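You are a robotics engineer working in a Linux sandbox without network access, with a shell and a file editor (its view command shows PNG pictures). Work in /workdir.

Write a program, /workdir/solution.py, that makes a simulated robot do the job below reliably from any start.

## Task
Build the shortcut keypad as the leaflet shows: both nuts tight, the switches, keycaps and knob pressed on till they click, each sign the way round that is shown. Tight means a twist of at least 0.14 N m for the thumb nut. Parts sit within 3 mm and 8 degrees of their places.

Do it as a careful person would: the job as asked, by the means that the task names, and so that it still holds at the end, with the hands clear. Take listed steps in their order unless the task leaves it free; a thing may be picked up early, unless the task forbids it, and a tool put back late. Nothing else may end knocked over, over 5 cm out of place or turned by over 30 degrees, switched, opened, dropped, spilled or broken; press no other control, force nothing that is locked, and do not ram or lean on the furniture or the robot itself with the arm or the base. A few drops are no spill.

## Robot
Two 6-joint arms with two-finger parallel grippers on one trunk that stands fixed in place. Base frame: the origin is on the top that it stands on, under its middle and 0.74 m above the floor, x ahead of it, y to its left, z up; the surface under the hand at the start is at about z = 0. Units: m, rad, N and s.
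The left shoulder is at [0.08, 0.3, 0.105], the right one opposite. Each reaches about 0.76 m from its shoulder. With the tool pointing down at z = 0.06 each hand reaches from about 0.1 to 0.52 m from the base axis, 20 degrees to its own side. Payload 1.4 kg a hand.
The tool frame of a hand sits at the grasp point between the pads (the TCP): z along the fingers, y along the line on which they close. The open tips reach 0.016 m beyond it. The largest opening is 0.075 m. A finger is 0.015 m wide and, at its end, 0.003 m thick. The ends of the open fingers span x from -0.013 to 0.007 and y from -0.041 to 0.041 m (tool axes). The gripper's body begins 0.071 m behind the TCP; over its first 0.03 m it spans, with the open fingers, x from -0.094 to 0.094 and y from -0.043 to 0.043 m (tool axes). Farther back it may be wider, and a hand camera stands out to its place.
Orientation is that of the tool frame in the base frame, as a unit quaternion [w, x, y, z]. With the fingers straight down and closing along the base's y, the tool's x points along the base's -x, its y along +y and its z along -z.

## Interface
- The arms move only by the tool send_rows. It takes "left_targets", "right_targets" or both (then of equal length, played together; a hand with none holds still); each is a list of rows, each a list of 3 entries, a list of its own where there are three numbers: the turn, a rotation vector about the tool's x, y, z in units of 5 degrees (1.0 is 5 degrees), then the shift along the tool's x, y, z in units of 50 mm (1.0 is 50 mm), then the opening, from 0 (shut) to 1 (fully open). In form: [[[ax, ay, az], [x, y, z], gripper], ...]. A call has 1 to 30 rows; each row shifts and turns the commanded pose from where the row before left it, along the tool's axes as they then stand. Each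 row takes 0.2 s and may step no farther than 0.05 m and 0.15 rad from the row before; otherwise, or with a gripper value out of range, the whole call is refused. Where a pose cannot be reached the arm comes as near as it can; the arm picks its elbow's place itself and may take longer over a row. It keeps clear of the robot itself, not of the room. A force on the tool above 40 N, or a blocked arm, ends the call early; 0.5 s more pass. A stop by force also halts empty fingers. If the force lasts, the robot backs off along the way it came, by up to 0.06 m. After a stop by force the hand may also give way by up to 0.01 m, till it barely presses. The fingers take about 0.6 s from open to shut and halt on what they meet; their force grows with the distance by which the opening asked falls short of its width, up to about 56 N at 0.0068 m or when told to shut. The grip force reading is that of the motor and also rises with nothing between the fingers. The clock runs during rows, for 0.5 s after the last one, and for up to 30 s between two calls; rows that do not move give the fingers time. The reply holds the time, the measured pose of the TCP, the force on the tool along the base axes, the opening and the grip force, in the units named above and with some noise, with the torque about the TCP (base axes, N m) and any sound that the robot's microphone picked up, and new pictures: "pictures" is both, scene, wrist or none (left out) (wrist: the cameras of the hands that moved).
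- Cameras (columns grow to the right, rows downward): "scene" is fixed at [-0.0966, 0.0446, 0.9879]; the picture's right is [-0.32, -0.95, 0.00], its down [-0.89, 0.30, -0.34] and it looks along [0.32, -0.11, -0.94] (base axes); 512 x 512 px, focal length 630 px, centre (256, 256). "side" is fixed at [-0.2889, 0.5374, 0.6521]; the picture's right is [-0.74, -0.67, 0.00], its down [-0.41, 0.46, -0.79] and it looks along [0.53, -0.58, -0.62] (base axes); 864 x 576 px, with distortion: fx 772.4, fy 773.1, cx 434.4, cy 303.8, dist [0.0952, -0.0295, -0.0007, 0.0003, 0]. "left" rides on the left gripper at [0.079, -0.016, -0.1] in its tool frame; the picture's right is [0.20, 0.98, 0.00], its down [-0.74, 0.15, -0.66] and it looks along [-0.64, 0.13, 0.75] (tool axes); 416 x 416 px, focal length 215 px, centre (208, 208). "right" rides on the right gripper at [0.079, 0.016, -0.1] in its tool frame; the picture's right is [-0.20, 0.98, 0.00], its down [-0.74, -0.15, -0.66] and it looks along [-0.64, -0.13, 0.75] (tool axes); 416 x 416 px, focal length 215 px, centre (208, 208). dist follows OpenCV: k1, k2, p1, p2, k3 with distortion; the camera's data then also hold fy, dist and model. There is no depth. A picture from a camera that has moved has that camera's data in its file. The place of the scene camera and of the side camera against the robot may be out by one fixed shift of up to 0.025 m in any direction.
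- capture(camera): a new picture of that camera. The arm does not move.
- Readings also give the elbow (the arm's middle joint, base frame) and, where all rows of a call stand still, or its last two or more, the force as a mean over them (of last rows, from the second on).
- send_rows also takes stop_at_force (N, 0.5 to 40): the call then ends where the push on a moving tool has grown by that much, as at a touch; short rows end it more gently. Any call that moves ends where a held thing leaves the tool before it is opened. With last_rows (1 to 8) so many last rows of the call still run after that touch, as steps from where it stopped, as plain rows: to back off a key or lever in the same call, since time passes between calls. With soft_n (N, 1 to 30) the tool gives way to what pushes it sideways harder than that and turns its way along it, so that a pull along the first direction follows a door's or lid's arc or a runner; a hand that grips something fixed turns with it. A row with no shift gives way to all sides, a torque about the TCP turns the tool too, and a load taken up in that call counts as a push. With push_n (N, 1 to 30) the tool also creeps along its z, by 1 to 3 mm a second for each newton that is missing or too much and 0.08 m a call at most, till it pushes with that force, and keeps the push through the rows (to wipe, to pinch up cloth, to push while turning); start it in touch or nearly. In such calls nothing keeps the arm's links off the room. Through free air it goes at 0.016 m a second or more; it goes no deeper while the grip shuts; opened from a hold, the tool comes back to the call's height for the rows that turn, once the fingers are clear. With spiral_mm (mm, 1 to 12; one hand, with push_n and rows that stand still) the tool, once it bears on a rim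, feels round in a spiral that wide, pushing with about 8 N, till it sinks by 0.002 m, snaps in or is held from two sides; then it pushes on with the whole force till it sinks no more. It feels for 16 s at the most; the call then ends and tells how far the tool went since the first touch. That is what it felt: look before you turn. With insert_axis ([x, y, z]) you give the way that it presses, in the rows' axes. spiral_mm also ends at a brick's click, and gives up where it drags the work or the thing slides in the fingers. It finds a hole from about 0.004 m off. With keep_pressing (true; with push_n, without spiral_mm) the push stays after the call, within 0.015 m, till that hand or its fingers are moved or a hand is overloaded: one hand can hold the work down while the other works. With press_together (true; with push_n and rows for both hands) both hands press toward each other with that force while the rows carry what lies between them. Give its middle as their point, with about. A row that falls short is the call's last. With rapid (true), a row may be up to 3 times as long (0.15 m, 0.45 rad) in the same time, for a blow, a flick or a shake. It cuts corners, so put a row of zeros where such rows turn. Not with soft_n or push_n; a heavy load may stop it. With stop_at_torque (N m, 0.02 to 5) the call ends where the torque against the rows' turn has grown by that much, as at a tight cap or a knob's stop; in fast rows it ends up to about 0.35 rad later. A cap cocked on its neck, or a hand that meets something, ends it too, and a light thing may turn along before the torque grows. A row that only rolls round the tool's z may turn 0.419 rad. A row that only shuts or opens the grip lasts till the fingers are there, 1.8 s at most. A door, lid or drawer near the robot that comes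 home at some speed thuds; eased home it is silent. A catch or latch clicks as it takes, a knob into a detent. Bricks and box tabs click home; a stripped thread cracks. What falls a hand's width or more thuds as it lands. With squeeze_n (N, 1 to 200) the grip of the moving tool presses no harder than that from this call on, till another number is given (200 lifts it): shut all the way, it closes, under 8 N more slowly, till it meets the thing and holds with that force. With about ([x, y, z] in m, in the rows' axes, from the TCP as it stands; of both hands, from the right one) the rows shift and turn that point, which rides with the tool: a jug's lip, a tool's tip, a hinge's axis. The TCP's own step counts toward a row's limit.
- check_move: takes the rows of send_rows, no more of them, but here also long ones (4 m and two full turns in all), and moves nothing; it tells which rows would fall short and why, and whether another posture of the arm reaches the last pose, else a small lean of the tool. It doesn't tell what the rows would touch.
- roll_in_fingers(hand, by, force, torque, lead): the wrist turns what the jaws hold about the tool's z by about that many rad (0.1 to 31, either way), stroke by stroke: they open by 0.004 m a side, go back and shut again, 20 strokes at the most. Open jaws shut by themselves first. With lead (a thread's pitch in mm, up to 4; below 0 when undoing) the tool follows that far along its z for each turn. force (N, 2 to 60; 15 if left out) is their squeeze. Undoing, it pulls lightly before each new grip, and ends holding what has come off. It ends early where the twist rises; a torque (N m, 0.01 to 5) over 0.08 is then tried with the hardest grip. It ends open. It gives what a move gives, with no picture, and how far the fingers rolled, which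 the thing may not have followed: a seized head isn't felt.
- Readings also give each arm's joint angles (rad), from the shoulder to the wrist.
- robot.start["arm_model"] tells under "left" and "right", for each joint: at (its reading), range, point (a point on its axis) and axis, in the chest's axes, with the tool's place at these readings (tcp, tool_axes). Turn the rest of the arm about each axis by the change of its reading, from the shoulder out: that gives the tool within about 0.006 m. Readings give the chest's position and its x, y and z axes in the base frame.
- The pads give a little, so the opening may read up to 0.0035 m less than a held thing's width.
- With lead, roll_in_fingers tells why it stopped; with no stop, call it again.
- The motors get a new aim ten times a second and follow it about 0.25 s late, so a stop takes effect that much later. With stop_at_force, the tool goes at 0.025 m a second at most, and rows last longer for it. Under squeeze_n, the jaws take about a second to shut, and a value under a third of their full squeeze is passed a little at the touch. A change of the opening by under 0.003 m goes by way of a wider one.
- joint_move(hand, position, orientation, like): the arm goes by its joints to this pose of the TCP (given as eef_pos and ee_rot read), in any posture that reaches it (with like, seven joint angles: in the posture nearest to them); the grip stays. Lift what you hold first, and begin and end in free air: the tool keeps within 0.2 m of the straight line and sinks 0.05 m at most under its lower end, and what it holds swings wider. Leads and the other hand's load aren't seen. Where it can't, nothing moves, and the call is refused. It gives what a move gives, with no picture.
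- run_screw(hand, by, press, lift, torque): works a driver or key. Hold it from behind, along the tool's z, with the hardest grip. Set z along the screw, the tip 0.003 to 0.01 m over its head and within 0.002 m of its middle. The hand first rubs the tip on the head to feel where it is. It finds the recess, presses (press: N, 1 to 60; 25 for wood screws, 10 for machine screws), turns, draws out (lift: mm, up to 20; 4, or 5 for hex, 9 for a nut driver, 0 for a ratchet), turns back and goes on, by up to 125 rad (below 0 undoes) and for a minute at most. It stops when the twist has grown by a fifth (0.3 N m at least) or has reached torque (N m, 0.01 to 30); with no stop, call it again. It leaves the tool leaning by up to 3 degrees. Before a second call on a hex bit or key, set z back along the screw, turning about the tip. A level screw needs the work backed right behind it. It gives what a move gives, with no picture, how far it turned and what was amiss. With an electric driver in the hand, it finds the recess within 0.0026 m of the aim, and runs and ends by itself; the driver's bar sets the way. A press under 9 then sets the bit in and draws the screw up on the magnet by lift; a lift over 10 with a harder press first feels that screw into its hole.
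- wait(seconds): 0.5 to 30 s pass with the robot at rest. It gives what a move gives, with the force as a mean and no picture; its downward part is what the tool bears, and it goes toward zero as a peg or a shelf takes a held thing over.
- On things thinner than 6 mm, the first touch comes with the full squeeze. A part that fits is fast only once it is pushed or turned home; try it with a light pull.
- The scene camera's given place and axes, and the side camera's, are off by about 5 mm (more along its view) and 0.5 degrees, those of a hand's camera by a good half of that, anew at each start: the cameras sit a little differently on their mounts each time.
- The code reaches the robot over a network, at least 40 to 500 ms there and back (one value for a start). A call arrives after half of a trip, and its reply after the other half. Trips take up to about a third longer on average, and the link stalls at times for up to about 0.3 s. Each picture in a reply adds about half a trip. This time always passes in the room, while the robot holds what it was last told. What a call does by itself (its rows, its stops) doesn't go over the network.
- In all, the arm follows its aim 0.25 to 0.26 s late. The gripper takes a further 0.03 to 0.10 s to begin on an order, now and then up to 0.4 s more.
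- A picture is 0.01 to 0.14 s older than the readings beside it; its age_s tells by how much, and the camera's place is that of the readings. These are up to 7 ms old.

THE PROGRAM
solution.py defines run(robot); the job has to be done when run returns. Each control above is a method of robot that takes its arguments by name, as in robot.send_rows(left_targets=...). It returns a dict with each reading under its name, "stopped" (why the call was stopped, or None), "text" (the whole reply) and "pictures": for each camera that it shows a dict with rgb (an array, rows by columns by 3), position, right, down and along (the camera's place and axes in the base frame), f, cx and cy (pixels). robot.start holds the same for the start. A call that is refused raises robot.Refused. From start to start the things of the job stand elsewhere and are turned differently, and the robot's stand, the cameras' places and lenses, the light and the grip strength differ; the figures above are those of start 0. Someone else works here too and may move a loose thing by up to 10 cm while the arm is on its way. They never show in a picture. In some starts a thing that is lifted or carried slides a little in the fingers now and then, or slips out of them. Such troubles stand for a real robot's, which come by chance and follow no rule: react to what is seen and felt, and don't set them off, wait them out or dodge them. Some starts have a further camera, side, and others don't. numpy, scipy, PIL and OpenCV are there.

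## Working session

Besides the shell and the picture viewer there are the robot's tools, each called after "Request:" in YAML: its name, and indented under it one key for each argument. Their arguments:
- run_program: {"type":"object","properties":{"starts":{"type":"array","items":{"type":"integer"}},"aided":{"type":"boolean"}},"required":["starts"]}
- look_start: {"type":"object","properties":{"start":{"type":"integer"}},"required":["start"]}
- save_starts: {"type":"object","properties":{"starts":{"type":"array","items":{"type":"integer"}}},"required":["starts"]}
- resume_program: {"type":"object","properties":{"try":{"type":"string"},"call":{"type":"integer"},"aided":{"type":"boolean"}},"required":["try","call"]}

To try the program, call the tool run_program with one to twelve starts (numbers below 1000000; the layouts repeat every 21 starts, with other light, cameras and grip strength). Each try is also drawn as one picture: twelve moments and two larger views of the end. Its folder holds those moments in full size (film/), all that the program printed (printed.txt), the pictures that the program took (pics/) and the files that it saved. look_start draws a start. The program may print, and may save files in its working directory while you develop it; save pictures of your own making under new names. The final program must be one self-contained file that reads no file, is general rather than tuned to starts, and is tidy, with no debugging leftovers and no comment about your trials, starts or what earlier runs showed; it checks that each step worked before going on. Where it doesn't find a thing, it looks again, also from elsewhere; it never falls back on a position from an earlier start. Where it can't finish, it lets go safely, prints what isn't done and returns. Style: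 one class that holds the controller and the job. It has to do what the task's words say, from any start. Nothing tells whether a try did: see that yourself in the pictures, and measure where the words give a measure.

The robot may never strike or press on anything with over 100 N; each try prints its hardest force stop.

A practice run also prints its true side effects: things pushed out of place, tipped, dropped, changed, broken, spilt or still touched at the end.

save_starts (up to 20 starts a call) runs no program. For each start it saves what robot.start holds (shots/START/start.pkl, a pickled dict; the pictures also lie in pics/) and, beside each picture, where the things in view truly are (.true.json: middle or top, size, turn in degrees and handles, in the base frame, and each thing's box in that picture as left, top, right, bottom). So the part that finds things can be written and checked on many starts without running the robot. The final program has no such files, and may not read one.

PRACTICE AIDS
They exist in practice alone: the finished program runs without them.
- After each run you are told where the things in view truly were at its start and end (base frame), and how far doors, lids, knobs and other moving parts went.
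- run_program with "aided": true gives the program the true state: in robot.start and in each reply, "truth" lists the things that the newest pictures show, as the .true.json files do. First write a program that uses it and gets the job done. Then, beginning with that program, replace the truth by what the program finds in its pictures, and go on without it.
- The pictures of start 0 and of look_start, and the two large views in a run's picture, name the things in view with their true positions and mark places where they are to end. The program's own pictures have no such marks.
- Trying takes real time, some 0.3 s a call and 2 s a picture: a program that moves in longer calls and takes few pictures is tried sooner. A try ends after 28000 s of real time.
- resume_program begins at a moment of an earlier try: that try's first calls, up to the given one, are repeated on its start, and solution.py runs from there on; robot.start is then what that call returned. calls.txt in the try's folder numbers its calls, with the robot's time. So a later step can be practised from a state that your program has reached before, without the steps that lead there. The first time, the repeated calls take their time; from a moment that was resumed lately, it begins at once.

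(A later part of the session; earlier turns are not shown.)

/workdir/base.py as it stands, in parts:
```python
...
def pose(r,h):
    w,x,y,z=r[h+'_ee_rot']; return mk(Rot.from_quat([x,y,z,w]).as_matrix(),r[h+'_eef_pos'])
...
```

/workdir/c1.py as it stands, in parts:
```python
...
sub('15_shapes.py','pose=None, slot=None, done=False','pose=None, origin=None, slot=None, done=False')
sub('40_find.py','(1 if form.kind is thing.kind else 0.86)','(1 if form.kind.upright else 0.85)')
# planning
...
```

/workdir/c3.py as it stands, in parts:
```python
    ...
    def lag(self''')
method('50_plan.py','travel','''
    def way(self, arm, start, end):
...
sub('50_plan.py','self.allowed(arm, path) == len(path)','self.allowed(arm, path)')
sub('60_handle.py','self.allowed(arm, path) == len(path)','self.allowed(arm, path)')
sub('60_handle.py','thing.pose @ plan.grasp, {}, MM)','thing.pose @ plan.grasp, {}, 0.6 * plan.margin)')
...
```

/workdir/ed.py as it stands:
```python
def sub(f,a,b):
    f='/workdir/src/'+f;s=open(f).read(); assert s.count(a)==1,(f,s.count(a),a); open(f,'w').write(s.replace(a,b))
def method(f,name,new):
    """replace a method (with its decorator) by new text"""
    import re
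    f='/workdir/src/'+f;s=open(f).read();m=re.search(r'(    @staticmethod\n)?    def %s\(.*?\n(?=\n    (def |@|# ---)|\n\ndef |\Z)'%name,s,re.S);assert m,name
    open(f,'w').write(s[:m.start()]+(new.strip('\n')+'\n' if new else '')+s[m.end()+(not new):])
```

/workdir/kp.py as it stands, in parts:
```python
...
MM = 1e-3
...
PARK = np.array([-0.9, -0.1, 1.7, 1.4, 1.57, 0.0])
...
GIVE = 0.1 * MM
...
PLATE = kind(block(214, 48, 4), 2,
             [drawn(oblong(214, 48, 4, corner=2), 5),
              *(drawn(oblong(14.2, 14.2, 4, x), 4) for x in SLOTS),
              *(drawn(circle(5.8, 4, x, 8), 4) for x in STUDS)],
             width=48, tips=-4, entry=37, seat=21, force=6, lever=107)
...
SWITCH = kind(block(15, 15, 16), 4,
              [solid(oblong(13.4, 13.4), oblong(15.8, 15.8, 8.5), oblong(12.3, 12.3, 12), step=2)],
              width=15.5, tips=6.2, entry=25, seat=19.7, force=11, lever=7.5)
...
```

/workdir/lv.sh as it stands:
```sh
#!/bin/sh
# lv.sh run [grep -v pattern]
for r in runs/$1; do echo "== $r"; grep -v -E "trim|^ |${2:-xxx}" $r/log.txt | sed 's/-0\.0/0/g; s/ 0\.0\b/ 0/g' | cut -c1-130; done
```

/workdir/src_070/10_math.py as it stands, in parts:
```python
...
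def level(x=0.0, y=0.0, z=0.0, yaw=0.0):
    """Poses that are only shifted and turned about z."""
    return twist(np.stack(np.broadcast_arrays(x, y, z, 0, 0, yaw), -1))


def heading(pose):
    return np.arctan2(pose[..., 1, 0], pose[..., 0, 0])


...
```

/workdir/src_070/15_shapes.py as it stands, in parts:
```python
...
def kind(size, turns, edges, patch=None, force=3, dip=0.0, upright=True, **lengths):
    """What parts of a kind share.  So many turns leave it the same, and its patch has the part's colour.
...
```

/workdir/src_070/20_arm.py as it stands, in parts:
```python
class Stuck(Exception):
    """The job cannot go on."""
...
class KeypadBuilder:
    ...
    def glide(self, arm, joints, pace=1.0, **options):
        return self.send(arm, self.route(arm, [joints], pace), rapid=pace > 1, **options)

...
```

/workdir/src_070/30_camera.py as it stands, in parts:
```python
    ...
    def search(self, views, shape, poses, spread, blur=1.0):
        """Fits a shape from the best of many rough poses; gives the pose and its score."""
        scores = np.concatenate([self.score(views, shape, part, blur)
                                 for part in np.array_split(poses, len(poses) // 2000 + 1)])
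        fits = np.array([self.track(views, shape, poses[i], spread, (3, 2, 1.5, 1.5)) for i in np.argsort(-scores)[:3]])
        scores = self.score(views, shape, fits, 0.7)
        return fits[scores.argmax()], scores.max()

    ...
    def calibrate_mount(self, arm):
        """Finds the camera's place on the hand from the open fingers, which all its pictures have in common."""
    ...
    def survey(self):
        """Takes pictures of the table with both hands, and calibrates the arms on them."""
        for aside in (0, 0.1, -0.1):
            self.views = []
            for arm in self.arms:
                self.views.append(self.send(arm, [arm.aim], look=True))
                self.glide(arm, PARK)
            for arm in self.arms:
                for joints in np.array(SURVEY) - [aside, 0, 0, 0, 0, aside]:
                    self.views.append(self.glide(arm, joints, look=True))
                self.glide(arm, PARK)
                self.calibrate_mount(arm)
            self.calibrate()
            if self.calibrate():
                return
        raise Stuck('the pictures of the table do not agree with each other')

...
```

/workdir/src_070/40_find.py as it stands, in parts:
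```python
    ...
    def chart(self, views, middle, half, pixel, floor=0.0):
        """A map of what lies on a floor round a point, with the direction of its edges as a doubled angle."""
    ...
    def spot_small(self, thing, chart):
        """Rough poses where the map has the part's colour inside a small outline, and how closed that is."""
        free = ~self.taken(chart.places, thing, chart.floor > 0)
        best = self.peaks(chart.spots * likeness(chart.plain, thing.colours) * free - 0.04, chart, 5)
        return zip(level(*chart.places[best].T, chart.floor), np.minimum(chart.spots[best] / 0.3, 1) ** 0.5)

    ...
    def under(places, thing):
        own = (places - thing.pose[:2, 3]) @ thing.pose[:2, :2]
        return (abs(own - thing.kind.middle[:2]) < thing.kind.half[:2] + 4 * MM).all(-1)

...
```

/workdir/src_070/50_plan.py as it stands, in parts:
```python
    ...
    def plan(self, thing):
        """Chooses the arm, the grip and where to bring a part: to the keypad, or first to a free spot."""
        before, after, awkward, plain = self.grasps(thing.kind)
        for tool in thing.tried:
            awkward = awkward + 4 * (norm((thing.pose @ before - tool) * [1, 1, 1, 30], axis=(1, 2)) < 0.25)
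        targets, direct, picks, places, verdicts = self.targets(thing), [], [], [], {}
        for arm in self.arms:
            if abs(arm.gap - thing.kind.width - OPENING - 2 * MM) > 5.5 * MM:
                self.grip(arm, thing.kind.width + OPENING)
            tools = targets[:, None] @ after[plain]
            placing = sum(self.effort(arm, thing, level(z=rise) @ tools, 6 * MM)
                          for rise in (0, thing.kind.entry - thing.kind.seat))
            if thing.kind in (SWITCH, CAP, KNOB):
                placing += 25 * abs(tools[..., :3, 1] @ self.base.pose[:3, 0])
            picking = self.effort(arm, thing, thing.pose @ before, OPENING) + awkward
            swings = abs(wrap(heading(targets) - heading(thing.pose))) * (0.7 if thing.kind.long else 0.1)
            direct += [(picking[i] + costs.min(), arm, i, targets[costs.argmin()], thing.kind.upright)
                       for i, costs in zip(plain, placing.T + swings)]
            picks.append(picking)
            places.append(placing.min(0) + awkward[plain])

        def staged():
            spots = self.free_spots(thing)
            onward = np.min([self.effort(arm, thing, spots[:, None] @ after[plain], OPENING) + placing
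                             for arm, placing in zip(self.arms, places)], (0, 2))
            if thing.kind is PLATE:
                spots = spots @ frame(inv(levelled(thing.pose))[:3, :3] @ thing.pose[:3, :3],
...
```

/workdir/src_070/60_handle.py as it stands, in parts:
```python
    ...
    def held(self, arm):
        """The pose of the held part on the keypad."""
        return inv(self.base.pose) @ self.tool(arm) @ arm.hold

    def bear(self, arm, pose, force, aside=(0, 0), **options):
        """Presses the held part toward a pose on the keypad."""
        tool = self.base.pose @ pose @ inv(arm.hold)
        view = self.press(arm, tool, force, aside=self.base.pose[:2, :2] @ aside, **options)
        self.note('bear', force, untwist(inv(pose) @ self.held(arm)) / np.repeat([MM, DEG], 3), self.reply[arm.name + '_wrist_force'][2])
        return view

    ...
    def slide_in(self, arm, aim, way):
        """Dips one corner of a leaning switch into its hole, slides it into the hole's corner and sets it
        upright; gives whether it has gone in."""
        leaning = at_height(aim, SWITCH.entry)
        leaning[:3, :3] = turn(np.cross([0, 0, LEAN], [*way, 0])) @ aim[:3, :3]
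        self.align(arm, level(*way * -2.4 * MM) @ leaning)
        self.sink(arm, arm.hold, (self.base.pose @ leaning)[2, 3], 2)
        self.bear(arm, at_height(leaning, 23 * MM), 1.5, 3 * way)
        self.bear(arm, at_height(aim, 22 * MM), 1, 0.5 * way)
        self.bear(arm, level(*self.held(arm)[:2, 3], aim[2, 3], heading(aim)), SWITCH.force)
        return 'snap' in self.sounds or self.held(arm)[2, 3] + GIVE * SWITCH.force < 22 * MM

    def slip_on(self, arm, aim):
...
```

View /workdir/view/a.png

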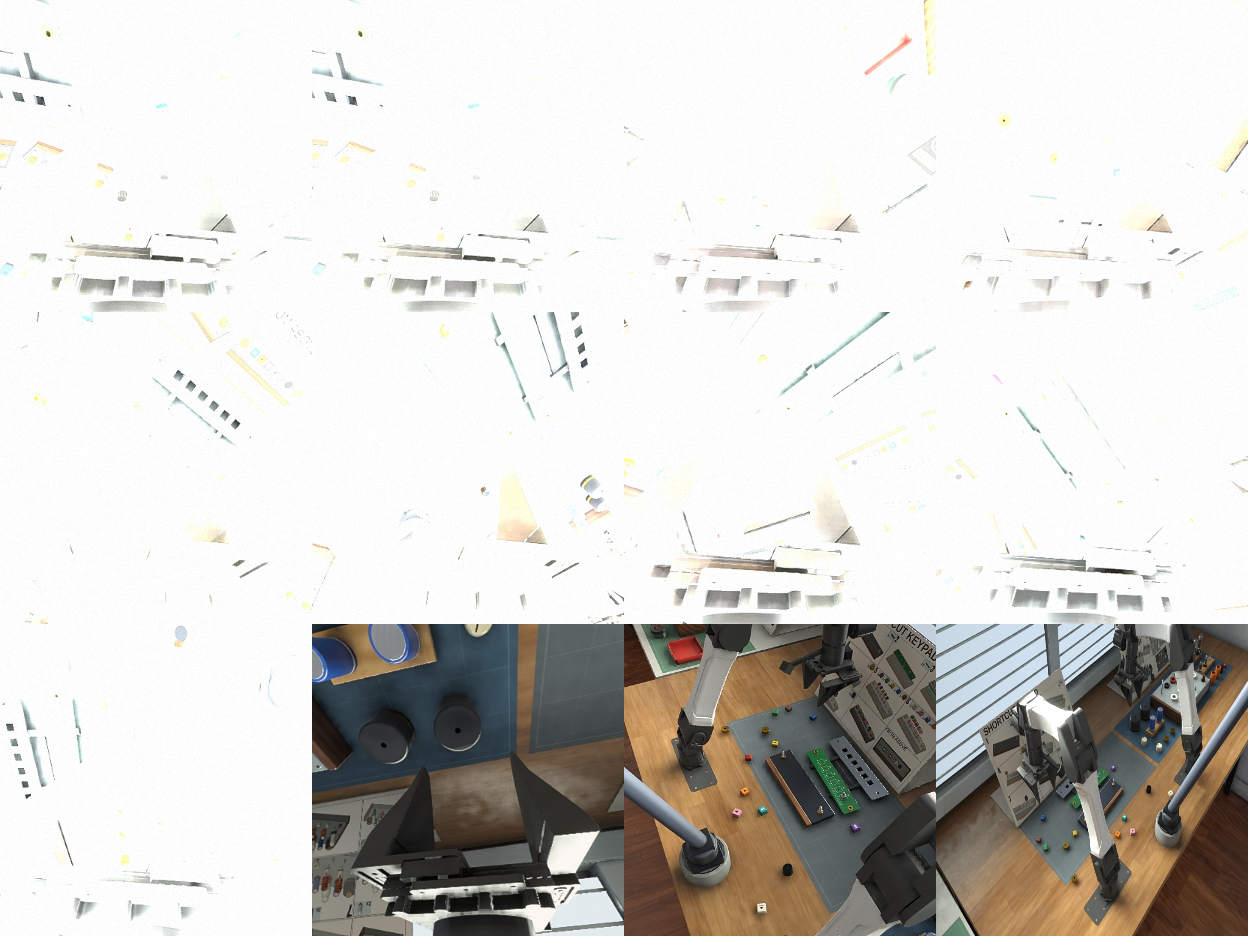

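Request:
save_starts:
  starts: [306,1020,1041,1062,1083,1104,1125,1146,1167,1188,1209,1230,1251,1272,1293,1314,1335,1356,1377,1398]

```text
shots/306: start.pkl, pics/000_scene.true.json, pics/000_right.true.json, pics/000_left.true.json, pics/000_side.true.json
shots/1020: start.pkl, pics/000_scene.true.json, pics/000_right.true.json, pics/000_left.true.json, pics/000_side.true.json
shots/1041: start.pkl, pics/000_scene.true.json, pics/000_right.true.json, pics/000_left.true.json, pics/000_side.true.json
shots/1062: start.pkl, pics/000_scene.true.json, pics/000_right.true.json, pics/000_left.true.json, pics/000_side.true.json
shots/1083: start.pkl, pics/000_scene.true.json, pics/000_right.true.json, pics/000_left.true.json, pics/000_side.true.json
shots/1104: start.pkl, pics/000_scene.true.json, pics/000_right.true.json, pics/000_left.true.json, pics/000_side.true.json
shots/1125: start.pkl, pics/000_scene.true.json, pics/000_right.true.json, pics/000_left.true.json, pics/000_side.true.json
shots/1146: start.pkl, pics/000_scene.true.json, pics/000_right.true.json, pics/000_left.true.json, pics/000_side.true.json
shots/1167: start.pkl, pics/000_scene.true.json, pics/000_right.true.json, pics/000_left.true.json, pics/000_side.true.json
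shots/1188: start.pkl, pics/000_scene.true.json, pics/000_right.true.json, pics/000_left.true.json, pics/000_side.true.json
shots/1209: start.pkl, pics/000_scene.true.json, pics/000_right.true.json, pics/000_left.true.json, pics/000_side.true.json
shots/1230: start.pkl, pics/000_scene.true.json, pics/000_right.true.json, pics/000_left.true.json, pics/000_side.true.json
shots/1251: start.pkl, pics/000_scene.true.json, pics/000_right.true.json, pics/000_left.true.json, pics/000_side.true.json
shots/1272: start.pkl, pics/000_scene.true.json, pics/000_right.true.json, pics/000_left.true.json, pics/000_side.true.json
shots/1293: start.pkl, pics/000_scene.true.json, pics/000_right.true.json, pics/000_left.true.json, pics/000_side.true.json
shots/1314: start.pkl, pics/000_scene.true.json, pics/000_right.true.json, pics/000_left.true.json, pics/000_side.true.json
shots/1335: start.pkl, pics/000_scene.true.json, pics/000_right.true.json, pics/000_left.true.json, pics/000_side.true.json
shots/1356: start.pkl, pics/000_scene.true.json, pics/000_right.true.json, pics/000_left.true.json, pics/000_side.true.json
shots/1377: start.pkl, pics/000_scene.true.json, pics/000_right.true.json, pics/000_left.true.json, pics/000_side.true.json
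shots/1398: start.pkl, pics/000_scene.true.json, pics/000_right.true.json, pics/000_left.true.json, pics/000_side.true.json
```

```bash
cd /workdir; cat > z18.py <<'E'
import glob,cv2,numpy as np,sys
for s in sorted(int(p[6:]) for p in glob.glob('shots/*') if p[6:].isdigit()):
    if s>=int(sys.argv[1]): print(s,[int(np.median(cv2.imread(p))) for p in sorted(glob.glob('shots/%d/pics/*.png'%s))],end='; ')
E
python z18.py 300; ls runs | sed 's/.*start//' | sort -un | wc -l; ls shots | wc -l; ./lv.sh 070_start223 'keypad|load|descend|bear|aligned|stroke|before|short|sunk' | awk '/checkpoint blue/,/checkpoint green/' | cut -c1-120 | head -120
```

```text
306 [255, 71, 89, 100]; 1020 [98, 72, 86, 96]; 1041 [100, 104, 98, 102]; 1062 [103, 69, 85, 82]; 1083 [102, 99, 94, 78]; 1104 [88, 78, 85, 100]; 1125 [104, 90, 89, 97]; 1146 [95, 99, 76, 98]; 1167 [78, 73, 85, 77]; 1188 [133, 100, 134, 120]; 1209 [101, 100, 96, 110]; 1230 [77, 70, 69, 80]; 1251 [103, 96, 96, 141]; 1272 [77, 90, 96, 99]; 1293 [67, 45, 76, 78]; 1314 [104, 97, 102, 116]; 1335 [119, 99, 107, 106]; 1356 [77, 72, 80, 80]; 1377 [88, 78, 88, 91]; 1398 [130, 110, 119, 107]; 93
60
543 1001s checkpoint blue switch
567 1005s plan blue switch True right False 11.2 3.0 22 10.0 [280.0 -60.0]
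569 1021s confirm blue switch 0.48 [2.8 -1.7 -0.3] 0 #49 | z0-16 t0
574 1027s felt -0.69 0.00 6.6 [1.5 -1.8]
577 1032s gap 15.0 [1.9 0.4 3.0] | z0-16 t0
587 1044s plan blue switch True right True 3.9 0.00 2 10.0 [148.5 -11.2]
595 1060s confirm blue switch 0.45 [-0.1 0.5 -0.3] 0 #52 | z0-16 t0
599 1064s felt -0.56 0.00 7.1 [0.9 1.8]
605 1072s gap 14.7 [0.7 -0.6 0.2] | z0-16 t0
615 1088s eased [-0.5 0.3 -0.2 -0.1 -0.1 0.1] tool [-0.3 0.5] ['snap'] | z20-35 t1
617 1090s left ['snap'] | z20-35 t0
617 1090s checkpoint red switch
622 1096s plan red switch True left True 4.8 0.00 3 10.0 [148.9 -37.9]
630 1115s confirm red switch 0.44 [0.3 0.5 -0.2] 0 #58 | z0-16 t0
634 1119s felt -0.29 0.00 8.7 [0.2 1.5]
637 1124s gap 14.5 [-0.5 1.4 2.0] | z0-16 t1
647 1142s eased [-3.8 -3.4 2.2 -0.3 0.5 0.1] tool [3.8 -3.4] [] | z25-41 t0
649 1145s left [] | z25-41 t0
649 1145s make_fast 1 0
658 1156s pressed red switch 2 []
668 1168s pressed red switch 2 []
668 1168s MISHAP the red switch does not sit in its place [] | z25-41 t0 [146.0 -33.0]
682 1194s located red switch 0.38 [140.9 -29.9 12.1] 0 | z25-41 t0
687 1200s plan red switch True left True 15.6 0.00 2 10.0 [147.6 -35.1]
702 1235s forms [5.9 15.0 14.6 15.8 16.0 16.0 15.4]
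702 1235s confirm red switch 0.26 [-2.8 3.8 -0.1] 2 #66 | z25-41 t0
704 1235s plan red switch False left False 20.8 4.2 2 10.0 [265.2 114.8]
706 1243s confirm red switch 0.27 [6.4 -2.7 0] 2 #67 | z25-41 t0
720 1258s felt -17.6 0.00 13.6 [4.1 3.6]
720 1258s MISHAP the fingers do not come down beside the red switch [] | z25-41 t0 [146.0 -33.0]
734 1282s located red switch 0.32 [143.4 -29.5 12.2] 0 | z25-41 t0
736 1282s plan red switch True right True 13.2 0.00 2 10.0 [148.7 -37.7]
746 1308s forms [9.6 10.6 11.1 10.8 10.4 12.3 12.4]
746 1308s confirm red switch 0.30 [-0.3 0.6 -0.1] 3 #69 | z25-41 t0
750 1315s plan red switch False left False 18.4 0.00 2 10.0 [300.0 100.0]
752 1321s confirm red switch 0.31 [-0.7 4.1 0.2] 3 #70 | z25-41 t0
757 1326s felt -12.6 0.00 12.1 [1.4 -0.8]
757 1326s MISHAP the fingers do not come down beside the red switch [] | z25-41 t0 [146.0 -33.0]
771 1352s located red switch 0.29 [141.3 -30.2 12.1] 0 | z25-41 t0
775 1357s plan red switch True left True 14.1 0.00 2 10.0 [148.7 -37.5]
792 1393s forms [11.5 14.3 14.2 14.1 14.9 15.4 15.0]
792 1393s confirm red switch 0.29 [-0.5 -1.9 0] 3 #72 | z25-41 t2
796 1401s plan red switch False right False 22.4 0.00 2 10.0 [280.0 -60.0]
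799 1410s confirm red switch 0.31 [-5.5 7.3 0.2] 3 #73 | z25-41 t2
813 1426s felt -22.9 0.00 21.9 [0.2 -2.6]
813 1426s MISHAP the fingers do not come down beside the red switch [] | z24-41 t3 [148.0 -34.0]
830 1458s located red switch 0.26 [143.3 -30.8 12.1] 0 | z24-41 t3
834 1464s plan red switch True left True 12.1 0.00 2 10.0 [148.8 -35.8]
851 1500s forms [12.0 14.1 14.5 14.4 2.4 14.1 15.1]
851 1500s confirm red switch 0.30 [-0.5 -2.0 0] 3 #75 | z24-41 t3
855 1508s plan red switch False right False 21.8 0.00 2 10.0 [280.0 -60.0]
858 1517s confirm red switch 0.32 [-5.7 6.5 0.2] 3 #76 | z24-41 t3
862 1521s felt -23.0 0.00 22.8 [1.8 -1.3]
862 1521s MISHAP the fingers do not come down beside the red switch [] | z20-41 t27 [149.0 -37.0]
1059 1842s located red switch 0.38 [148.7 -36.9 25.0] 0 | z20-41 t27
1061 1842s plan red switch True right True 3.9 0.00 2 10.0 [148.6 -35.8]
1075 1878s forms [22.2 17.5 16.9 16.4 17.2 20.2 18.3]
1075 1878s confirm red switch 0.52 [0.0 0 0] 0 #78 | z20-41 t27
1080 1886s felt -0.69 0.00 6.2 [-0.1 0.8]
1084 1891s gap 14.3 [2.6 0.6 0.8] | z21-42 t27
1184 2031s MISHAP the red switch does not go in [] | z27-48 t19 [151.0 -35.0]
1195 2046s plan red switch True right True 3.9 0.00 2 10.0 [148.7 -37.7]
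1202 2060s confirm red switch 0.47 [1.0 0 -0.4] 0 #99 | z0-16 t0
1206 2065s felt -0.54 0.00 6.1 [-0.9 1.4]
1213 2073s gap 14.7 [0.3 -0.7 0.3] | z0-16 t1
1223 2090s eased [-0.7 -1.0 -1.0 -0.2 -0.1 0.2] tool [-0.7 1.0] ['snap'] | z20-36 t1
1225 2092s left ['snap'] | z20-35 t0
1225 2092s checkpoint green switch
```

```bash
cd /workdir; ./lv.sh 070_start223 | awk '$1>=622 && $1<=668' | cut -c1-110; ./lv.sh 070_start303 | awk '/checkpoint green/,/MISHAP/' | cut -c1-110;  ./lv.sh 070_start303 'keypad|load|descend|bear|aligned|before|sunk|plan' | awk '/MISHAP/,/checkpoint brown/' | cut -c1-110 | head -50
```

```text
622 1096s plan red switch True left True 4.8 0.00 3 10.0 [148.9 -37.9]
624 1103s keypad 0.49 [2.1 0.8 -0.1 0.9 -0.1 -0.2] #57
627 1108s descend 0.53 6.5 6.4
630 1115s confirm red switch 0.44 [0.3 0.5 -0.2] 0 #58 | z0-16 t0
634 1119s felt -0.29 0.00 8.7 [0.2 1.5]
636 1122s before 0.41 [0.4 -0.2 -0.7 0 0.2 -0.9] #59
637 1124s gap 14.5 [-0.5 1.4 2.0] | z0-16 t1
640 1130s load 0.44 [-0.8 -0.1 -2.3 0 0.1 0] #60 | z56-72 t2
640 1130s keypad 0.51 [0.4 -0.1 0.1 -0.2 -0.1 -0.1] #61
641 1132s keypad 0.47 [0.3 -0.2 0.8 -0.5 -0.2 0.2] #62
642 1133s aligned [1.8 0.8 4.7 -0.7 -1.0 0.2] | z31-50 t10
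644 1137s bear 1.5 [-0.4 -1.8 -0.2 -0.9 0.2 0.2] 2.4
645 1139s bear 1 [-3.5 -3.1 -0.5 -0.6 0.9 0.1] -0.20
646 1141s bear 11 [1.2 -0.2 0.5 -0.3 0.3 0.2] 14.7
647 1142s eased [-3.8 -3.4 2.2 -0.3 0.5 0.1] tool [3.8 -3.4] [] | z25-41 t0
649 1145s left [] | z25-41 t0
649 1145s make_fast 1 0
652 1147s keypad 0.45 [0.2 0.6 -0.2 0.5 0.4 -0.3] #63
654 1150s descend -4.2 4.0 5.0
658 1156s pressed red switch 2 []
661 1158s keypad 0.41 [-2.6 -0.5 -0.8 0.7 0.8 -0.3] #64
664 1163s descend -0.64 6.5 5.5
668 1168s pressed red switch 2 []
668 1168s MISHAP the red switch does not sit in its place [] | z25-41 t0 [146.0 -33.0]
600 883s checkpoint green switch
602 883s plan green switch True right True 7.1 0.00 2 10.0 [233.2 -123.8]
604 886s keypad 0.48 [0.5 -0.3 -0.2 -0.4 0.2 0.2] #64
607 889s descend 0.29 4.0 4.0
610 896s confirm green switch 0.42 [0.8 1.3 0.1] 0 #65 | z0-16 t0
615 901s felt 1.1 0.00 5.2 [1.5 -3.5]
618 904s before 0.43 [0.1 1.2 0.3 0.1 -0.1 1.3] #66
619 906s gap 14.6 [-0.6 -1.4 0.7] | z0-16 t0
622 912s load 0.41 [-0.1 0.4 -1.2 -0.1 0 0.1] #67 | z53-69 t1
622 912s keypad 0.45 [0.2 0 0.3 0.2 -0.1 0] #68
623 914s keypad 0.46 [-0.1 -0.1 0.1 0.8 0.5 -0.1] #69
627 918s aligned [-0.4 -1.8 5.1 -0.3 0 0.3] | z31-49 t9
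629 921s bear 1.5 [0.2 -0.2 0.7 0.2 0.2 0.2] 2.6
630 923s bear 1 [-1.7 1.9 0.4 0.2 0.1 -0.1] 0.40
631 924s bear 11 [0.5 -0.3 1.5 0.1 -0.1 -0.1] 14.2
633 926s load 0.26 [0.2 0 -3.4 0 0.2 -0.1] #70 | z34-50 t1
634 928s keypad 0.44 [0.4 -0.2 0.4 0.1 -0.8 0.1] #71
635 929s aligned [-1.3 -1.2 5.6 -1.9 0.6 -0.1] | z35-54 t9
637 932s bear 1.5 [6.8 -6.0 -2.0 -1.6 -1.9 0] 2.1
638 934s bear 1 [3.0 -2.6 -1.5 -0.3 -0.6 -0.1] 0.40
639 936s bear 11 [1.6 -1.3 -1.9 -0.5 -0.9 -0.2] 13.6
640 936s eased [4.2 -3.5 -0.8 -0.4 -0.7 -0.1] tool [-3.5 4.2] [] | z25-41 t1
642 939s left [] | z20-41 t25
642 939s make_fast 1 0
645 940s keypad 0.43 [0 0.3 -0.4 -0.8 0.4 0.1] #72
648 944s descend -1.2 6.5 6.0
652 949s pressed green switch 3 []
655 950s keypad 0.43 [-0.9 0.1 -0.6 0.6 0.3 -0.1] #73
657 953s descend -0.78 4.0 4.3
661 958s pressed green switch 3 []
661 958s MISHAP the green switch does not sit in its place [] | z20-40 t23 [246.0 -126.0]
661 958s MISHAP the green switch does not sit in its place [] | z20-40 t23 [246.0 -126.0]
673 972s located green switch 0.29 [233.5 -122.2 12.0] 0 | z20-40 t23
691 1004s forms [13.2 15.0 15.4 14.1 13.4 16.1 14.3]
691 1004s confirm green switch 0.36 [1.5 6.2 0.1] 3 #75 | z20-40 t23
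695 1009s confirm green switch 0.37 [2.0 -0.4 0.1] 3 #76 | z20-40 t23
699 1012s felt -12.7 0.00 15.7 [-0.4 0.5]
699 1012s MISHAP the fingers do not come down beside the green switch [] | z20-40 t23 [246.0 -126.0]
711 1028s located green switch 0.25 [231.6 -123.3 25.0] 0 | z20-40 t23
728 1057s forms [16.7 13.9 14.0 13.3 13.5 15.1 15.4]
728 1057s confirm green switch 0.39 [-0.1 -0.3 0] 0 #78 | z20-40 t23
733 1064s felt 0.28 0.00 7.2 [-1.1 0.3]
738 1069s gap 3.0 [0.8 -0.9 5.8] | z24-41 t4
738 1069s MISHAP the fingers missed the green switch [] | z24-41 t4 [243.0 -125.0]
930 1328s located green switch 0.28 [231.5 -121.5 12.0] 0 | z20-41 t25
949 1364s forms [12.7 15.6 14.7 13.9 13.1 14.3 15.2]
949 1364s confirm green switch 0.30 [-1.0 -1.4 0.1] 1 #81 | z20-41 t25
955 1377s confirm green switch 0.28 [-0.4 -1.6 -0.5] 1 #82 | z20-41 t25
959 1382s felt -13.7 0.00 11.8 [-12.3 1.7]
959 1382s MISHAP the fingers do not come down beside the green switch [] | z20-41 t25 [245.0 -126.0]
973 1407s located green switch 0.26 [230.9 -122.5 25.0] 0 | z20-41 t25
988 1435s forms [16.5 12.4 14.1 12.5 13.3 13.2 14.9]
988 1435s confirm green switch 0.39 [0.4 -0.2 0] 0 #84 | z20-41 t25
997 1444s confirm green switch 0.39 [0.2 -0.7 0.1] 0 #86 | z20-41 t25
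1001 1448s felt 0.64 0.00 6.3 [-1.1 0.4]
1005 1452s gap 2.7 [2.7 0.5 7.3] | z26-42 t1
1005 1452s MISHAP the fingers missed the green switch [] | z26-42 t1 [245.0 -124.0]
1017 1468s located green switch 0.27 [232.8 -124.8 12.0] 0 | z20-40 t23
1035 1500s forms [13.5 14.0 15.0 15.6 14.7 15.9 14.8]
1035 1500s confirm green switch 0.32 [-1.1 -8.7 -0.1] 3 #89 | z20-40 t23
1039 1505s confirm green switch 0.27 [3.5 -4.7 0.1] 3 #90 | z20-40 t23
1043 1509s felt -13.2 0.00 18.6 [4.0 -2.6]
1043 1509s MISHAP the fingers do not come down beside the green switch [] | z20-40 t23 [246.0 -126.0]
1055 1524s located green switch 0.27 [233.9 -124.1 24.9] 0 | z20-40 t23
1070 1552s forms [18.0 14.6 15.4 14.6 15.0 17.0 15.4]
1070 1552s confirm green switch 0.44 [0.2 0.3 -0.5] 0 #92 | z20-40 t23
1074 1557s felt -0.39 0.00 5.4 [-2.2 0.9]
1078 1561s gap 14.7 [2.6 0.4 1.5] | z20-41 t23
1121 1616s eased [-0.7 0.6 0.7 0 0.2 0] tool [-0.6 0.7] [] | z20-38 t9
1123 1618s left [] | z21-36 t0
1123 1618s make_fast 1 0
1131 1625s pressed green switch 4 ['snap']
1131 1625s checkpoint brown switch
```

```bash
cd /workdir; cat > z19.py <<'E'
import glob,re,numpy as np
R=[]
for run in sorted(glob.glob('runs/06[1-7]*/log.txt')+glob.glob('runs/07*/log.txt')):
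    L=[l for l in open(run) if 'trim' not in l]
    v=lambda l:np.array(re.search(r'\[(.*?)\]',l)[1].split(),float)
    for i,l in enumerate(L[:-4]):
        if ' bear 1.5 ' in l and ' bear 11' in L[i+2]:
            nx=L[i+3];res='snap' if 'snap' in nx else 'in' if 'eased' in nx else 'miss'
            R.append((res,run[5:17],l.split()[0],np.linalg.norm(v(l)[:2]),v(l)[2],np.linalg.norm(v(L[i+1])[:2]),v(L[i+1])[2],v(L[i+2])[2],nx.split('|')[-1].strip(),nx.split('|')[0].split(None,2)[2][:28]))
S=np.array([r[3:8] for r in R if r[0]=='snap']);print(len(S),np.percentile(S,[0,5,50,95,99,100],axis=0).round(1))
for r in sorted(R):
    if r[0]!='snap': print(*r[:3],np.round(r[3:8],1),*r[8:])
E
python z19.py
```

```text
126 [[ 0.8 -2.   0.1 -3.9 -3.6]
 [ 1.4 -1.4  0.3 -2.4 -3.1]
 [ 2.5  0.4  1.4 -1.3 -1.6]
 [ 3.8  1.7  2.6  0.7 -0.5]
 [ 4.1  2.5  2.8  1.3  0.5]
 [ 4.2  2.8  2.8  1.4  0.8]]
in 061_start130 588 [ 3.   0.5  2.  -1.  -1.2] z21-36 t0 eased [1.2 0.7 0.2 -0.4 0.0 
in 061_start145 468 [ 2.   0.8  1.1 -2.  -2.3] z20-36 t1 eased [-1.3 -0.8 -0.4 -0.3 0
in 061_start149 556 [ 3.8 -1.5  2.7 -2.6 -2.4] z21-37 t1 eased [-2.5 0.0 -0.9 0.6 0.1
in 061_start149 621 [ 1.3 -0.3  0.5 -2.2 -1.1] z21-37 t1 eased [1.4 0.8 0.0 0.5 -0.2 
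in 061_start149 692 [ 1.8  0.4  0.  -1.9 -1.4] z21-36 t1 eased [-0.1 1.1 -0.3 0.1 0.2
in 061_start152 511 [ 1.6  1.4  1.3  1.7 -0.2] z22-37 t1 eased [-0.3 1.8 0.7 0.7 0.2 
in 061_start154 606 [ 3.6 -0.   3.  -0.8 -1.3] z21-37 t1 eased [0.0 -2.2 -0.0 -0.3 0.
in 065_start149 125 [ 2.3 -0.1  0.8 -2.1 -2. ] z18-36 t0 eased [-0.0 -0.8 -1.1 0.0 -0
in 067_start210 639 [ 2.7  1.5  1.3 -0.6 -0.6] z20-36 t0 eased [-0.3 -1.2 0.9 -0.0 0.
in 067_start210 778 [ 5.1 -0.7  3.2 -2.5 -3.2] z21-37 t0 eased [2.8 0.4 -1.8 -0.2 -0.
in 067_start220 637 [ 3.5 -1.6  2.1 -3.9 -3. ] z21-37 t1 eased [0.3 -1.3 -2.0 0.4 0.5
in 067_start225 546 [ 1.5 -1.2  1.6 -0.4  0.6] z25-41 t1 eased [-1.0 -1.9 2.3 -0.4 0.
in 067_start230 671 [ 1.8  0.6  0.2 -0.8 -1.4] z21-37 t1 eased [-0.1 0.2 -0.1 0.2 0.3
in 070_start223 644 [ 1.8 -0.2  4.7 -0.5  0.5] z25-41 t0 eased [-3.8 -3.4 2.2 -0.3 0.
in 070_start301 683 [ 2.6  0.9  1.6 -0.1 -0.9] z20-36 t1 eased [0.5 -0.7 0.1 -0.0 0.0
in 070_start302 583 [ 2.5 -0.2  1.1 -0.1 -2.8] z20-36 t1 eased [0.6 -0.6 -1.6 -0.6 -0
in 070_start302 746 [ 1.7  0.9  0.9  0.4 -1.6] z20-36 t1 eased [0.1 -0.3 -0.4 0.2 0.2
in 070_start303 1118 [ 2.4  2.1  1.6 -0.6 -0.4] z20-38 t9 eased [-0.7 0.6 0.7 0.0 0.2 
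in 070_start303 1156 [ 1.1  0.5  0.8 -0.6 -2. ] z20-36 t1 eased [-1.5 -0.8 -0.6 -0.2 0
in 070_start303 546 [ 0.4 -0.4  0.9 -1.9 -1.9] z20-36 t1 eased [1.8 1.0 -0.5 0.2 -0.4
in 070_start303 637 [ 9.1 -2.   4.  -1.5 -1.9] z25-41 t1 eased [4.2 -3.5 -0.8 -0.4 -0
in 070_start304 529 [ 3.3  0.3  1.6 -1.1 -2.4] z20-36 t0 eased [0.5 -1.1 -1.3 -0.1 0.
in 070_start305 638 [ 3.8 -0.7  2.2 -2.3 -2.7] z21-37 t1 eased [0.3 -1.4 -0.9 -0.0 0.
miss 061_start145 551 [3.6 2.1 5.9 2.7 3.3] z36-52 t1 load 0.24 [-0.4 0.2 0.4 0.0 
miss 061_start155 671 [2.2 0.6 2.9 0.6 1.2] z34-50 t2 load 0.29 [-0.3 -0.2 -0.6 0.
miss 067_start145 512 [3.4 1.3 4.  1.6 2.3] z37-53 t0 load 0.20 [0.1 0.0 4.4 -0.0 
miss 067_start210 860 [7.6 1.9 5.1 0.5 2.3] z33-48 t0 load 0.41 [-0.5 -0.0 -0.7 0.
miss 070_start223 1092 [ 1.4  9.   1.5 10.9 10.2] z26-46 t18 load 0.24 [-0.4 -0.1 -1.3 -0
miss 070_start223 1109 [1.5 4.6 1.  6.4 7. ] z21-41 t19 load 0.34 [0.2 0.1 1.0 -0.0 
miss 070_start223 1123 [2.4 6.3 1.7 6.4 7.5] z21-41 t18 load 0.44 [-0.2 -0.1 -3.3 0.
miss 070_start223 1133 [0.4 4.1 1.4 5.6 7.2] z30-50 t19 load 0.19 [-0.2 0.1 2.6 -0.0
miss 070_start223 1150 [1.9 5.1 1.4 5.  6.3] z25-45 t18 load 0.43 [0.2 -0.2 -3.2 -0.
miss 070_start223 1159 [3.8 1.7 2.7 0.9 2.3] z28-48 t19 load 0.40 [-0.2 -0.2 -1.3 0.
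miss 070_start223 1171 [4.4 3.  3.7 3.  3.7] z28-48 t19 load 0.28 [-0.4 -0.3 2.6 0.0
miss 070_start223 1180 [1.9 5.7 2.5 7.3 8.6] z27-48 t19 load 0.21 [-0.2 0.2 0.2 0.0 
miss 070_start303 1085 [1.4 4.5 0.9 4.5 5.3] z24-45 t23 load 0.36 [-0.1 0.1 -3.3 -0.
miss 070_start303 1100 [3.5 1.5 2.5 1.  2. ] z29-49 t22 load 0.30 [-0.5 -0.4 2.0 0.1
miss 070_start303 1110 [1.7 4.3 3.2 6.3 4.1] z32-50 t9 load 0.28 [-0.4 0.5 -0.8 -0.
miss 070_start303 629 [0.3 0.7 2.5 0.4 1.5] z34-50 t1 load 0.26 [0.2 -0.0 -3.4 -0.
```

```bash
cd /workdir; cat > e6.py <<'E'
from ed import *
method('40_find.py','taken','''
    def taken(self, places, sought, floor=0.0):
        """Which places belong to other parts or to the leaflet, or lie off the keypad's face at a height."""
        taken = (places - self.rear[:2, 3]) @ self.rear[:2, 0] > 0
        if floor:
            taken = ~self.under(places, self.base) | (self.under(places, self.plate) != (floor > PLATE.seat))
        for thing in self.things:
            if thing is not sought and thing.pose is not None and not (floor and thing.kind.long):
                taken = taken | self.under(places, thing)
        return taken
''')
sub('40_find.py',"thing, chart.floor > 0)","thing, chart.floor)")
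sub('60_handle.py',"""        self.bear(arm, level(*self.held(arm)[:2, 3], aim[2, 3], heading(aim)), SWITCH.force)
        return 'snap' in self.sounds or self.held(arm)[2, 3] + GIVE * SWITCH.force < 22 * MM
""","""        caught = norm((self.held(arm) - aim)[:2, 3]) < 3.7 * MM
        if caught:
            self.bear(arm, level(*self.held(arm)[:2, 3], aim[2, 3], heading(aim)), SWITCH.force)
        return 'snap' in self.sounds or (caught and self.held(arm)[2, 3] + GIVE * SWITCH.force < 21 * MM)
""")
sub('50_plan.py',"""                       for i, costs in zip(plain, placing.T + swings)]
""","""                       for i, costs in zip(plain, placing.T + swings) if not perched]
""")
sub('50_plan.py',"""        targets, direct, picks""","""        perched = thing.slot is None and not thing.kind.long and thing.pose[2, 3] > 9 * MM
        targets, direct, picks""")
sub('50_plan.py','''to the keypad, or first to a free spot."""''','''to the keypad, or first to a free spot.  One
        that has come to lie on the keypad may lean, and so always goes to a free spot."""''')
sub('30_camera.py',"""                self.glide(arm, PARK)
                self.calibrate_mount(arm)
""","""                self.glide(arm, PARK)
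                if not 8 < np.median([view.image for view in self.views if view.arm is arm]) < 250:
                    raise Stuck('the %s camera shows nothing' % arm.name)
                self.calibrate_mount(arm)
""")
E
python e6.py; ./mk.sh; python fin.py; cat sm.py | head -30; python sm.py '070_start[23][01]*' | cut -c1-700; ./lv.sh 070_start305 'keypad|descend|aligned' | grep -B7 -A3 MISHAP | cut -c1-120
```

```text
1926 lines; long: []
unused defs ['run', '__init__', '__init__']
unused consts []
# sm.py 'run*' : calls per step, mishaps, sounds
import sys,glob,re
for r in sorted(glob.glob('runs/'+sys.argv[1])):
    try: L=open(r+'/log.txt').read().split('\n')
    except: continue
    out=[];last=None
    rows=[l for l in L if re.match(r'\d+ \d+s ',l)]
    if not rows: continue
    cps=[(i,int(l.split()[0]),' '.join(l.split()[3:])) for i,l in enumerate(rows) if l.split()[2]=='checkpoint']+[(len(rows),int(rows[-1].split()[0]),'end')]
    for (i,c,n),(j,d,_) in zip(cps,cps[1:]):
        seg=rows[i:j];cnt=lambda k:sum(l.split()[2]==k for l in seg)
        n=n.split()[0][:4]+('' if len(n.split())<2 else n.split()[1][0])
        s='%s:%d'%(n,d-c)
        if cnt('aligned')>1: s+='h%d'%cnt('aligned')
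        if cnt('plan')>1: s+='p%d'%cnt('plan')
        if cnt('MISHAP'): s+='M%d'%cnt('MISHAP')
        if any('pop' in l for l in seg): s+='POP'
        if d-c: out.append(s)
    print(r[5:],' '.join(out),'|',rows[-1].split()[0],'DONE' if 'DONE' in rows[-1] else ([l for l in L if l and not re.match(r'\d+ \d+s | ',l)] or [''])[-1][:70])
070_start211 boar:40 plat:31 firsn:175 secon:160 yells:286POP blues:31 reds:68p3 grees:38 brows:35 tealk:49p2 orank:27 purpk:31 pinkk:153p3M1 creak:28 knob:32 | 1251 DONE
070_start301 boar:29 plat:32 firsn:390p2 secon:137p2 yells:127POP blues:31 reds:29 grees:38 brows:28 tealk:29 orank:34 purpk:60p3 pinkk:59p2 creak:42h2 knob:38 | 1166 DONE
070_start302 boar:69h2p2 plat:37 firsn:106 secon:139p2 yells:132POP blues:55 reds:39 grees:56p2 brows:64p2 tealk:61p2 orank:33 purpk:49p2 pinkk:28 creak:30 knob:34 | 994 DONE
070_start303 boar:98h7p2 plat:27 firsn:112 secon:106 yells:113POP blues:39 reds:42 grees:531h6p11M6 brows:37 tealk:33 orank:57p2 purpk:33 pinkk:49p2 creak:28 knob:41 | 1409 DONE
070_start304 boar:31 plat:39 firsn:155p2 secon:107 yells:31 blues:33 reds:83p2M1 grees:69p2 brows:35 tealk:54p2 orank:180p7M1 purpk:58p2 pinkk:53p2 creak:52p2 knob:44 | 1087 DONE
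070_start305 boar:57h4 plat:81p3M1 firsn:157p2 secon:110 yells:135POP blues:48 reds:41 grees:126p3M1 brows:35 tealk:63p2 orank:51p2 purpk:91h2p2 pinkk:48p2 creak:31 knob:31 | 1168 DONE
070_start306  | 150 
117 239s ends [-92.8 0.1 18.3 97.2 -0.4 18.4] | z18-36 t0
118 240s eased [1.6 -0.8 0.9 0.1 0.2 -0.1] tool [-1.6 -1.0] [] | z18-36 t0
120 242s left [] | z18-36 t0
120 242s checkpoint plate
124 245s plan plate True right False 11.7 4.8 2 10.0 [280.0 220.0]
126 252s confirm plate 0.71 [1.4 0.6 -0.5] 0 #12 | z0-19 t18
133 258s before 0.65 [-0.6 0.6 2.0 1.1 -1.0 -1.4] #13
134 260s MISHAP the right arm was stopped: stopped in row 1 (right hand): the held thing left the tool; the commanded po
146 282s located plate 0.80 [458.3 -99.2 5.9] 0 | z0-20 t18
149 284s plan plate True right False 13.4 4.8 2 10.0 [280.0 220.0]
151 288s confirm plate 0.73 [-1.4 0.4 0.7] 0 #14 | z0-20 t18
--
690 1051s eased [-0.5 -0.1 -0.6 0.1 0.3 -0.2] tool [0.1 0.5] ['snap'] | z20-35 t0
692 1053s left ['snap'] | z20-35 t0
692 1053s checkpoint green switch
698 1060s plan green switch True right False 10.2 1.2 4 10.0 [300.0 20.0]
701 1069s confirm green switch 0.50 [2.4 0.7 -0.1] 0 #65 | z0-16 t0
713 1080s felt -0.81 0.00 7.9 [1.1 -6.3]
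724 1090s before 0.41 [3.8 5.7 -3.5 -8.0 -0.1 -5.6] #66
724 1090s MISHAP the green switch is not between the fingers ['snap'] | z0-16 t0 [106.0 171.0]
739 1117s located green switch 0.38 [101.8 169.0 -0.1] 0 | z0-16 t0
744 1124s plan green switch True right False 9.7 1.0 3 10.0 [300.0 20.0]
750 1140s forms [14.6 12.5 11.4 11.5 12.1 13.1 12.3]
```

```bash
cd /workdir; ./lv.sh 070_start301 'keypad|descend|aligned' | awk '/checkpoint first/,/checkpoint second/' | cut -c1-140 | awk 'NR>10' | head -50;  ./lv.sh 070_start211 'keypad|descend|aligned|bear|load' | awk '/checkpoint yellow/,/checkpoint blue/' | cut -c1-120 | awk 'NR>5' | head -40
```

```text
433 302s gap 20.9 [1.6 0.7 -0.8] | z0-13 t0
436 307s load 0.32 [-0.2 0 0.2 0 -0.1 0] #23 | z55-68 t0
440 311s sunk [0.2 0.7 -6.2 2.1 1.1 0] 36.3 | z31-45 t2
441 313s bear 3 [0.7 0 -1.2 0.2 -0.1 0.1] 3.5
442 313s eased [0.6 0.4 -1.2 0.2 0 0.2] tool [-0.6 0.4] [] | z30-43 t0
444 316s left [] | z30-43 t0
445 316s window left 35 6.4
455 330s stroke 0.47 21.2 7.0 False
459 337s stroke 0.94 20.3 5.0 False
463 344s stroke 1.4 20.8 5.0 False
467 352s stroke 1.9 21.5 4.0 False
471 360s stroke 2.4 21.2 4.0 False
475 368s stroke 2.8 20.2 4.0 False
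479 376s stroke 3.3 20.9 2.0 False
483 384s stroke 3.8 21.7 1.0 False
487 392s stroke 4.2 20.0 6.0 False
491 399s stroke 4.7 20.6 4.0 False
495 406s stroke 5.2 21.5 8.0 False
499 414s stroke 5.7 21.0 2.0 False
503 422s stroke 6.1 19.9 -8.0 True
512 432s draw [0.0 13.0 16.0 17.0 22.0 28.0 29.0] 20.3
514 434s checkpoint second nut
494 816s gap 14.5 [0.1 0.2 1.3] | z0-16 t0
504 830s eased [0.4 0.5 -0.3 -0.2 0.1 0.1] tool [-0.4 0.5] ['snap'] | z20-36 t2
506 833s left ['snap', 'pop'] | z20-35 t0
506 833s make_fast 1 1
530 833s window right 21 13.3
544 857s loosen 95.0 19.6 None
570 860s window right 21 12.1
584 883s loosen 190.0 19.6 None
587 886s window right 21 9.8
602 906s loosen 95.0 20.4 None
608 915s window left 21 11.3
627 940s loosen 190.0 20.0 None
637 952s pressed yellow switch 1 ['snap', 'pop', 'snap']
671 958s window right 21 13.9
681 980s stroke 6.5 20.6 3.0 False
702 1005s draw [0.0 2.0 -1.0 2.0 3.0 3.0 6.0 5.0 3.0 3.0 8.0 0 8.0 9.0 17.0 15.0 25.0 23.0 27.0] 19.8
706 1011s stroke 6.5 20.8 1.0 True
711 1016s draw [0.0 27.0 40.0] 19.8
714 1019s window right 21 11.4
725 1035s stroke 6.9 19.9 6.0 False
746 1059s draw [0.0 4.0 3.0 2.0 1.0 5.0 8.0 4.0 2.0 3.0 4.0 4.0 5.0 6.0 9.0 4.0 8.0 22.0 14.0] 19.8
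750 1065s stroke 6.9 20.4 -3.0 True
757 1073s draw [0.0 15.0 19.0 27.0 29.0] 19.9
759 1076s checkpoint blue switch
```

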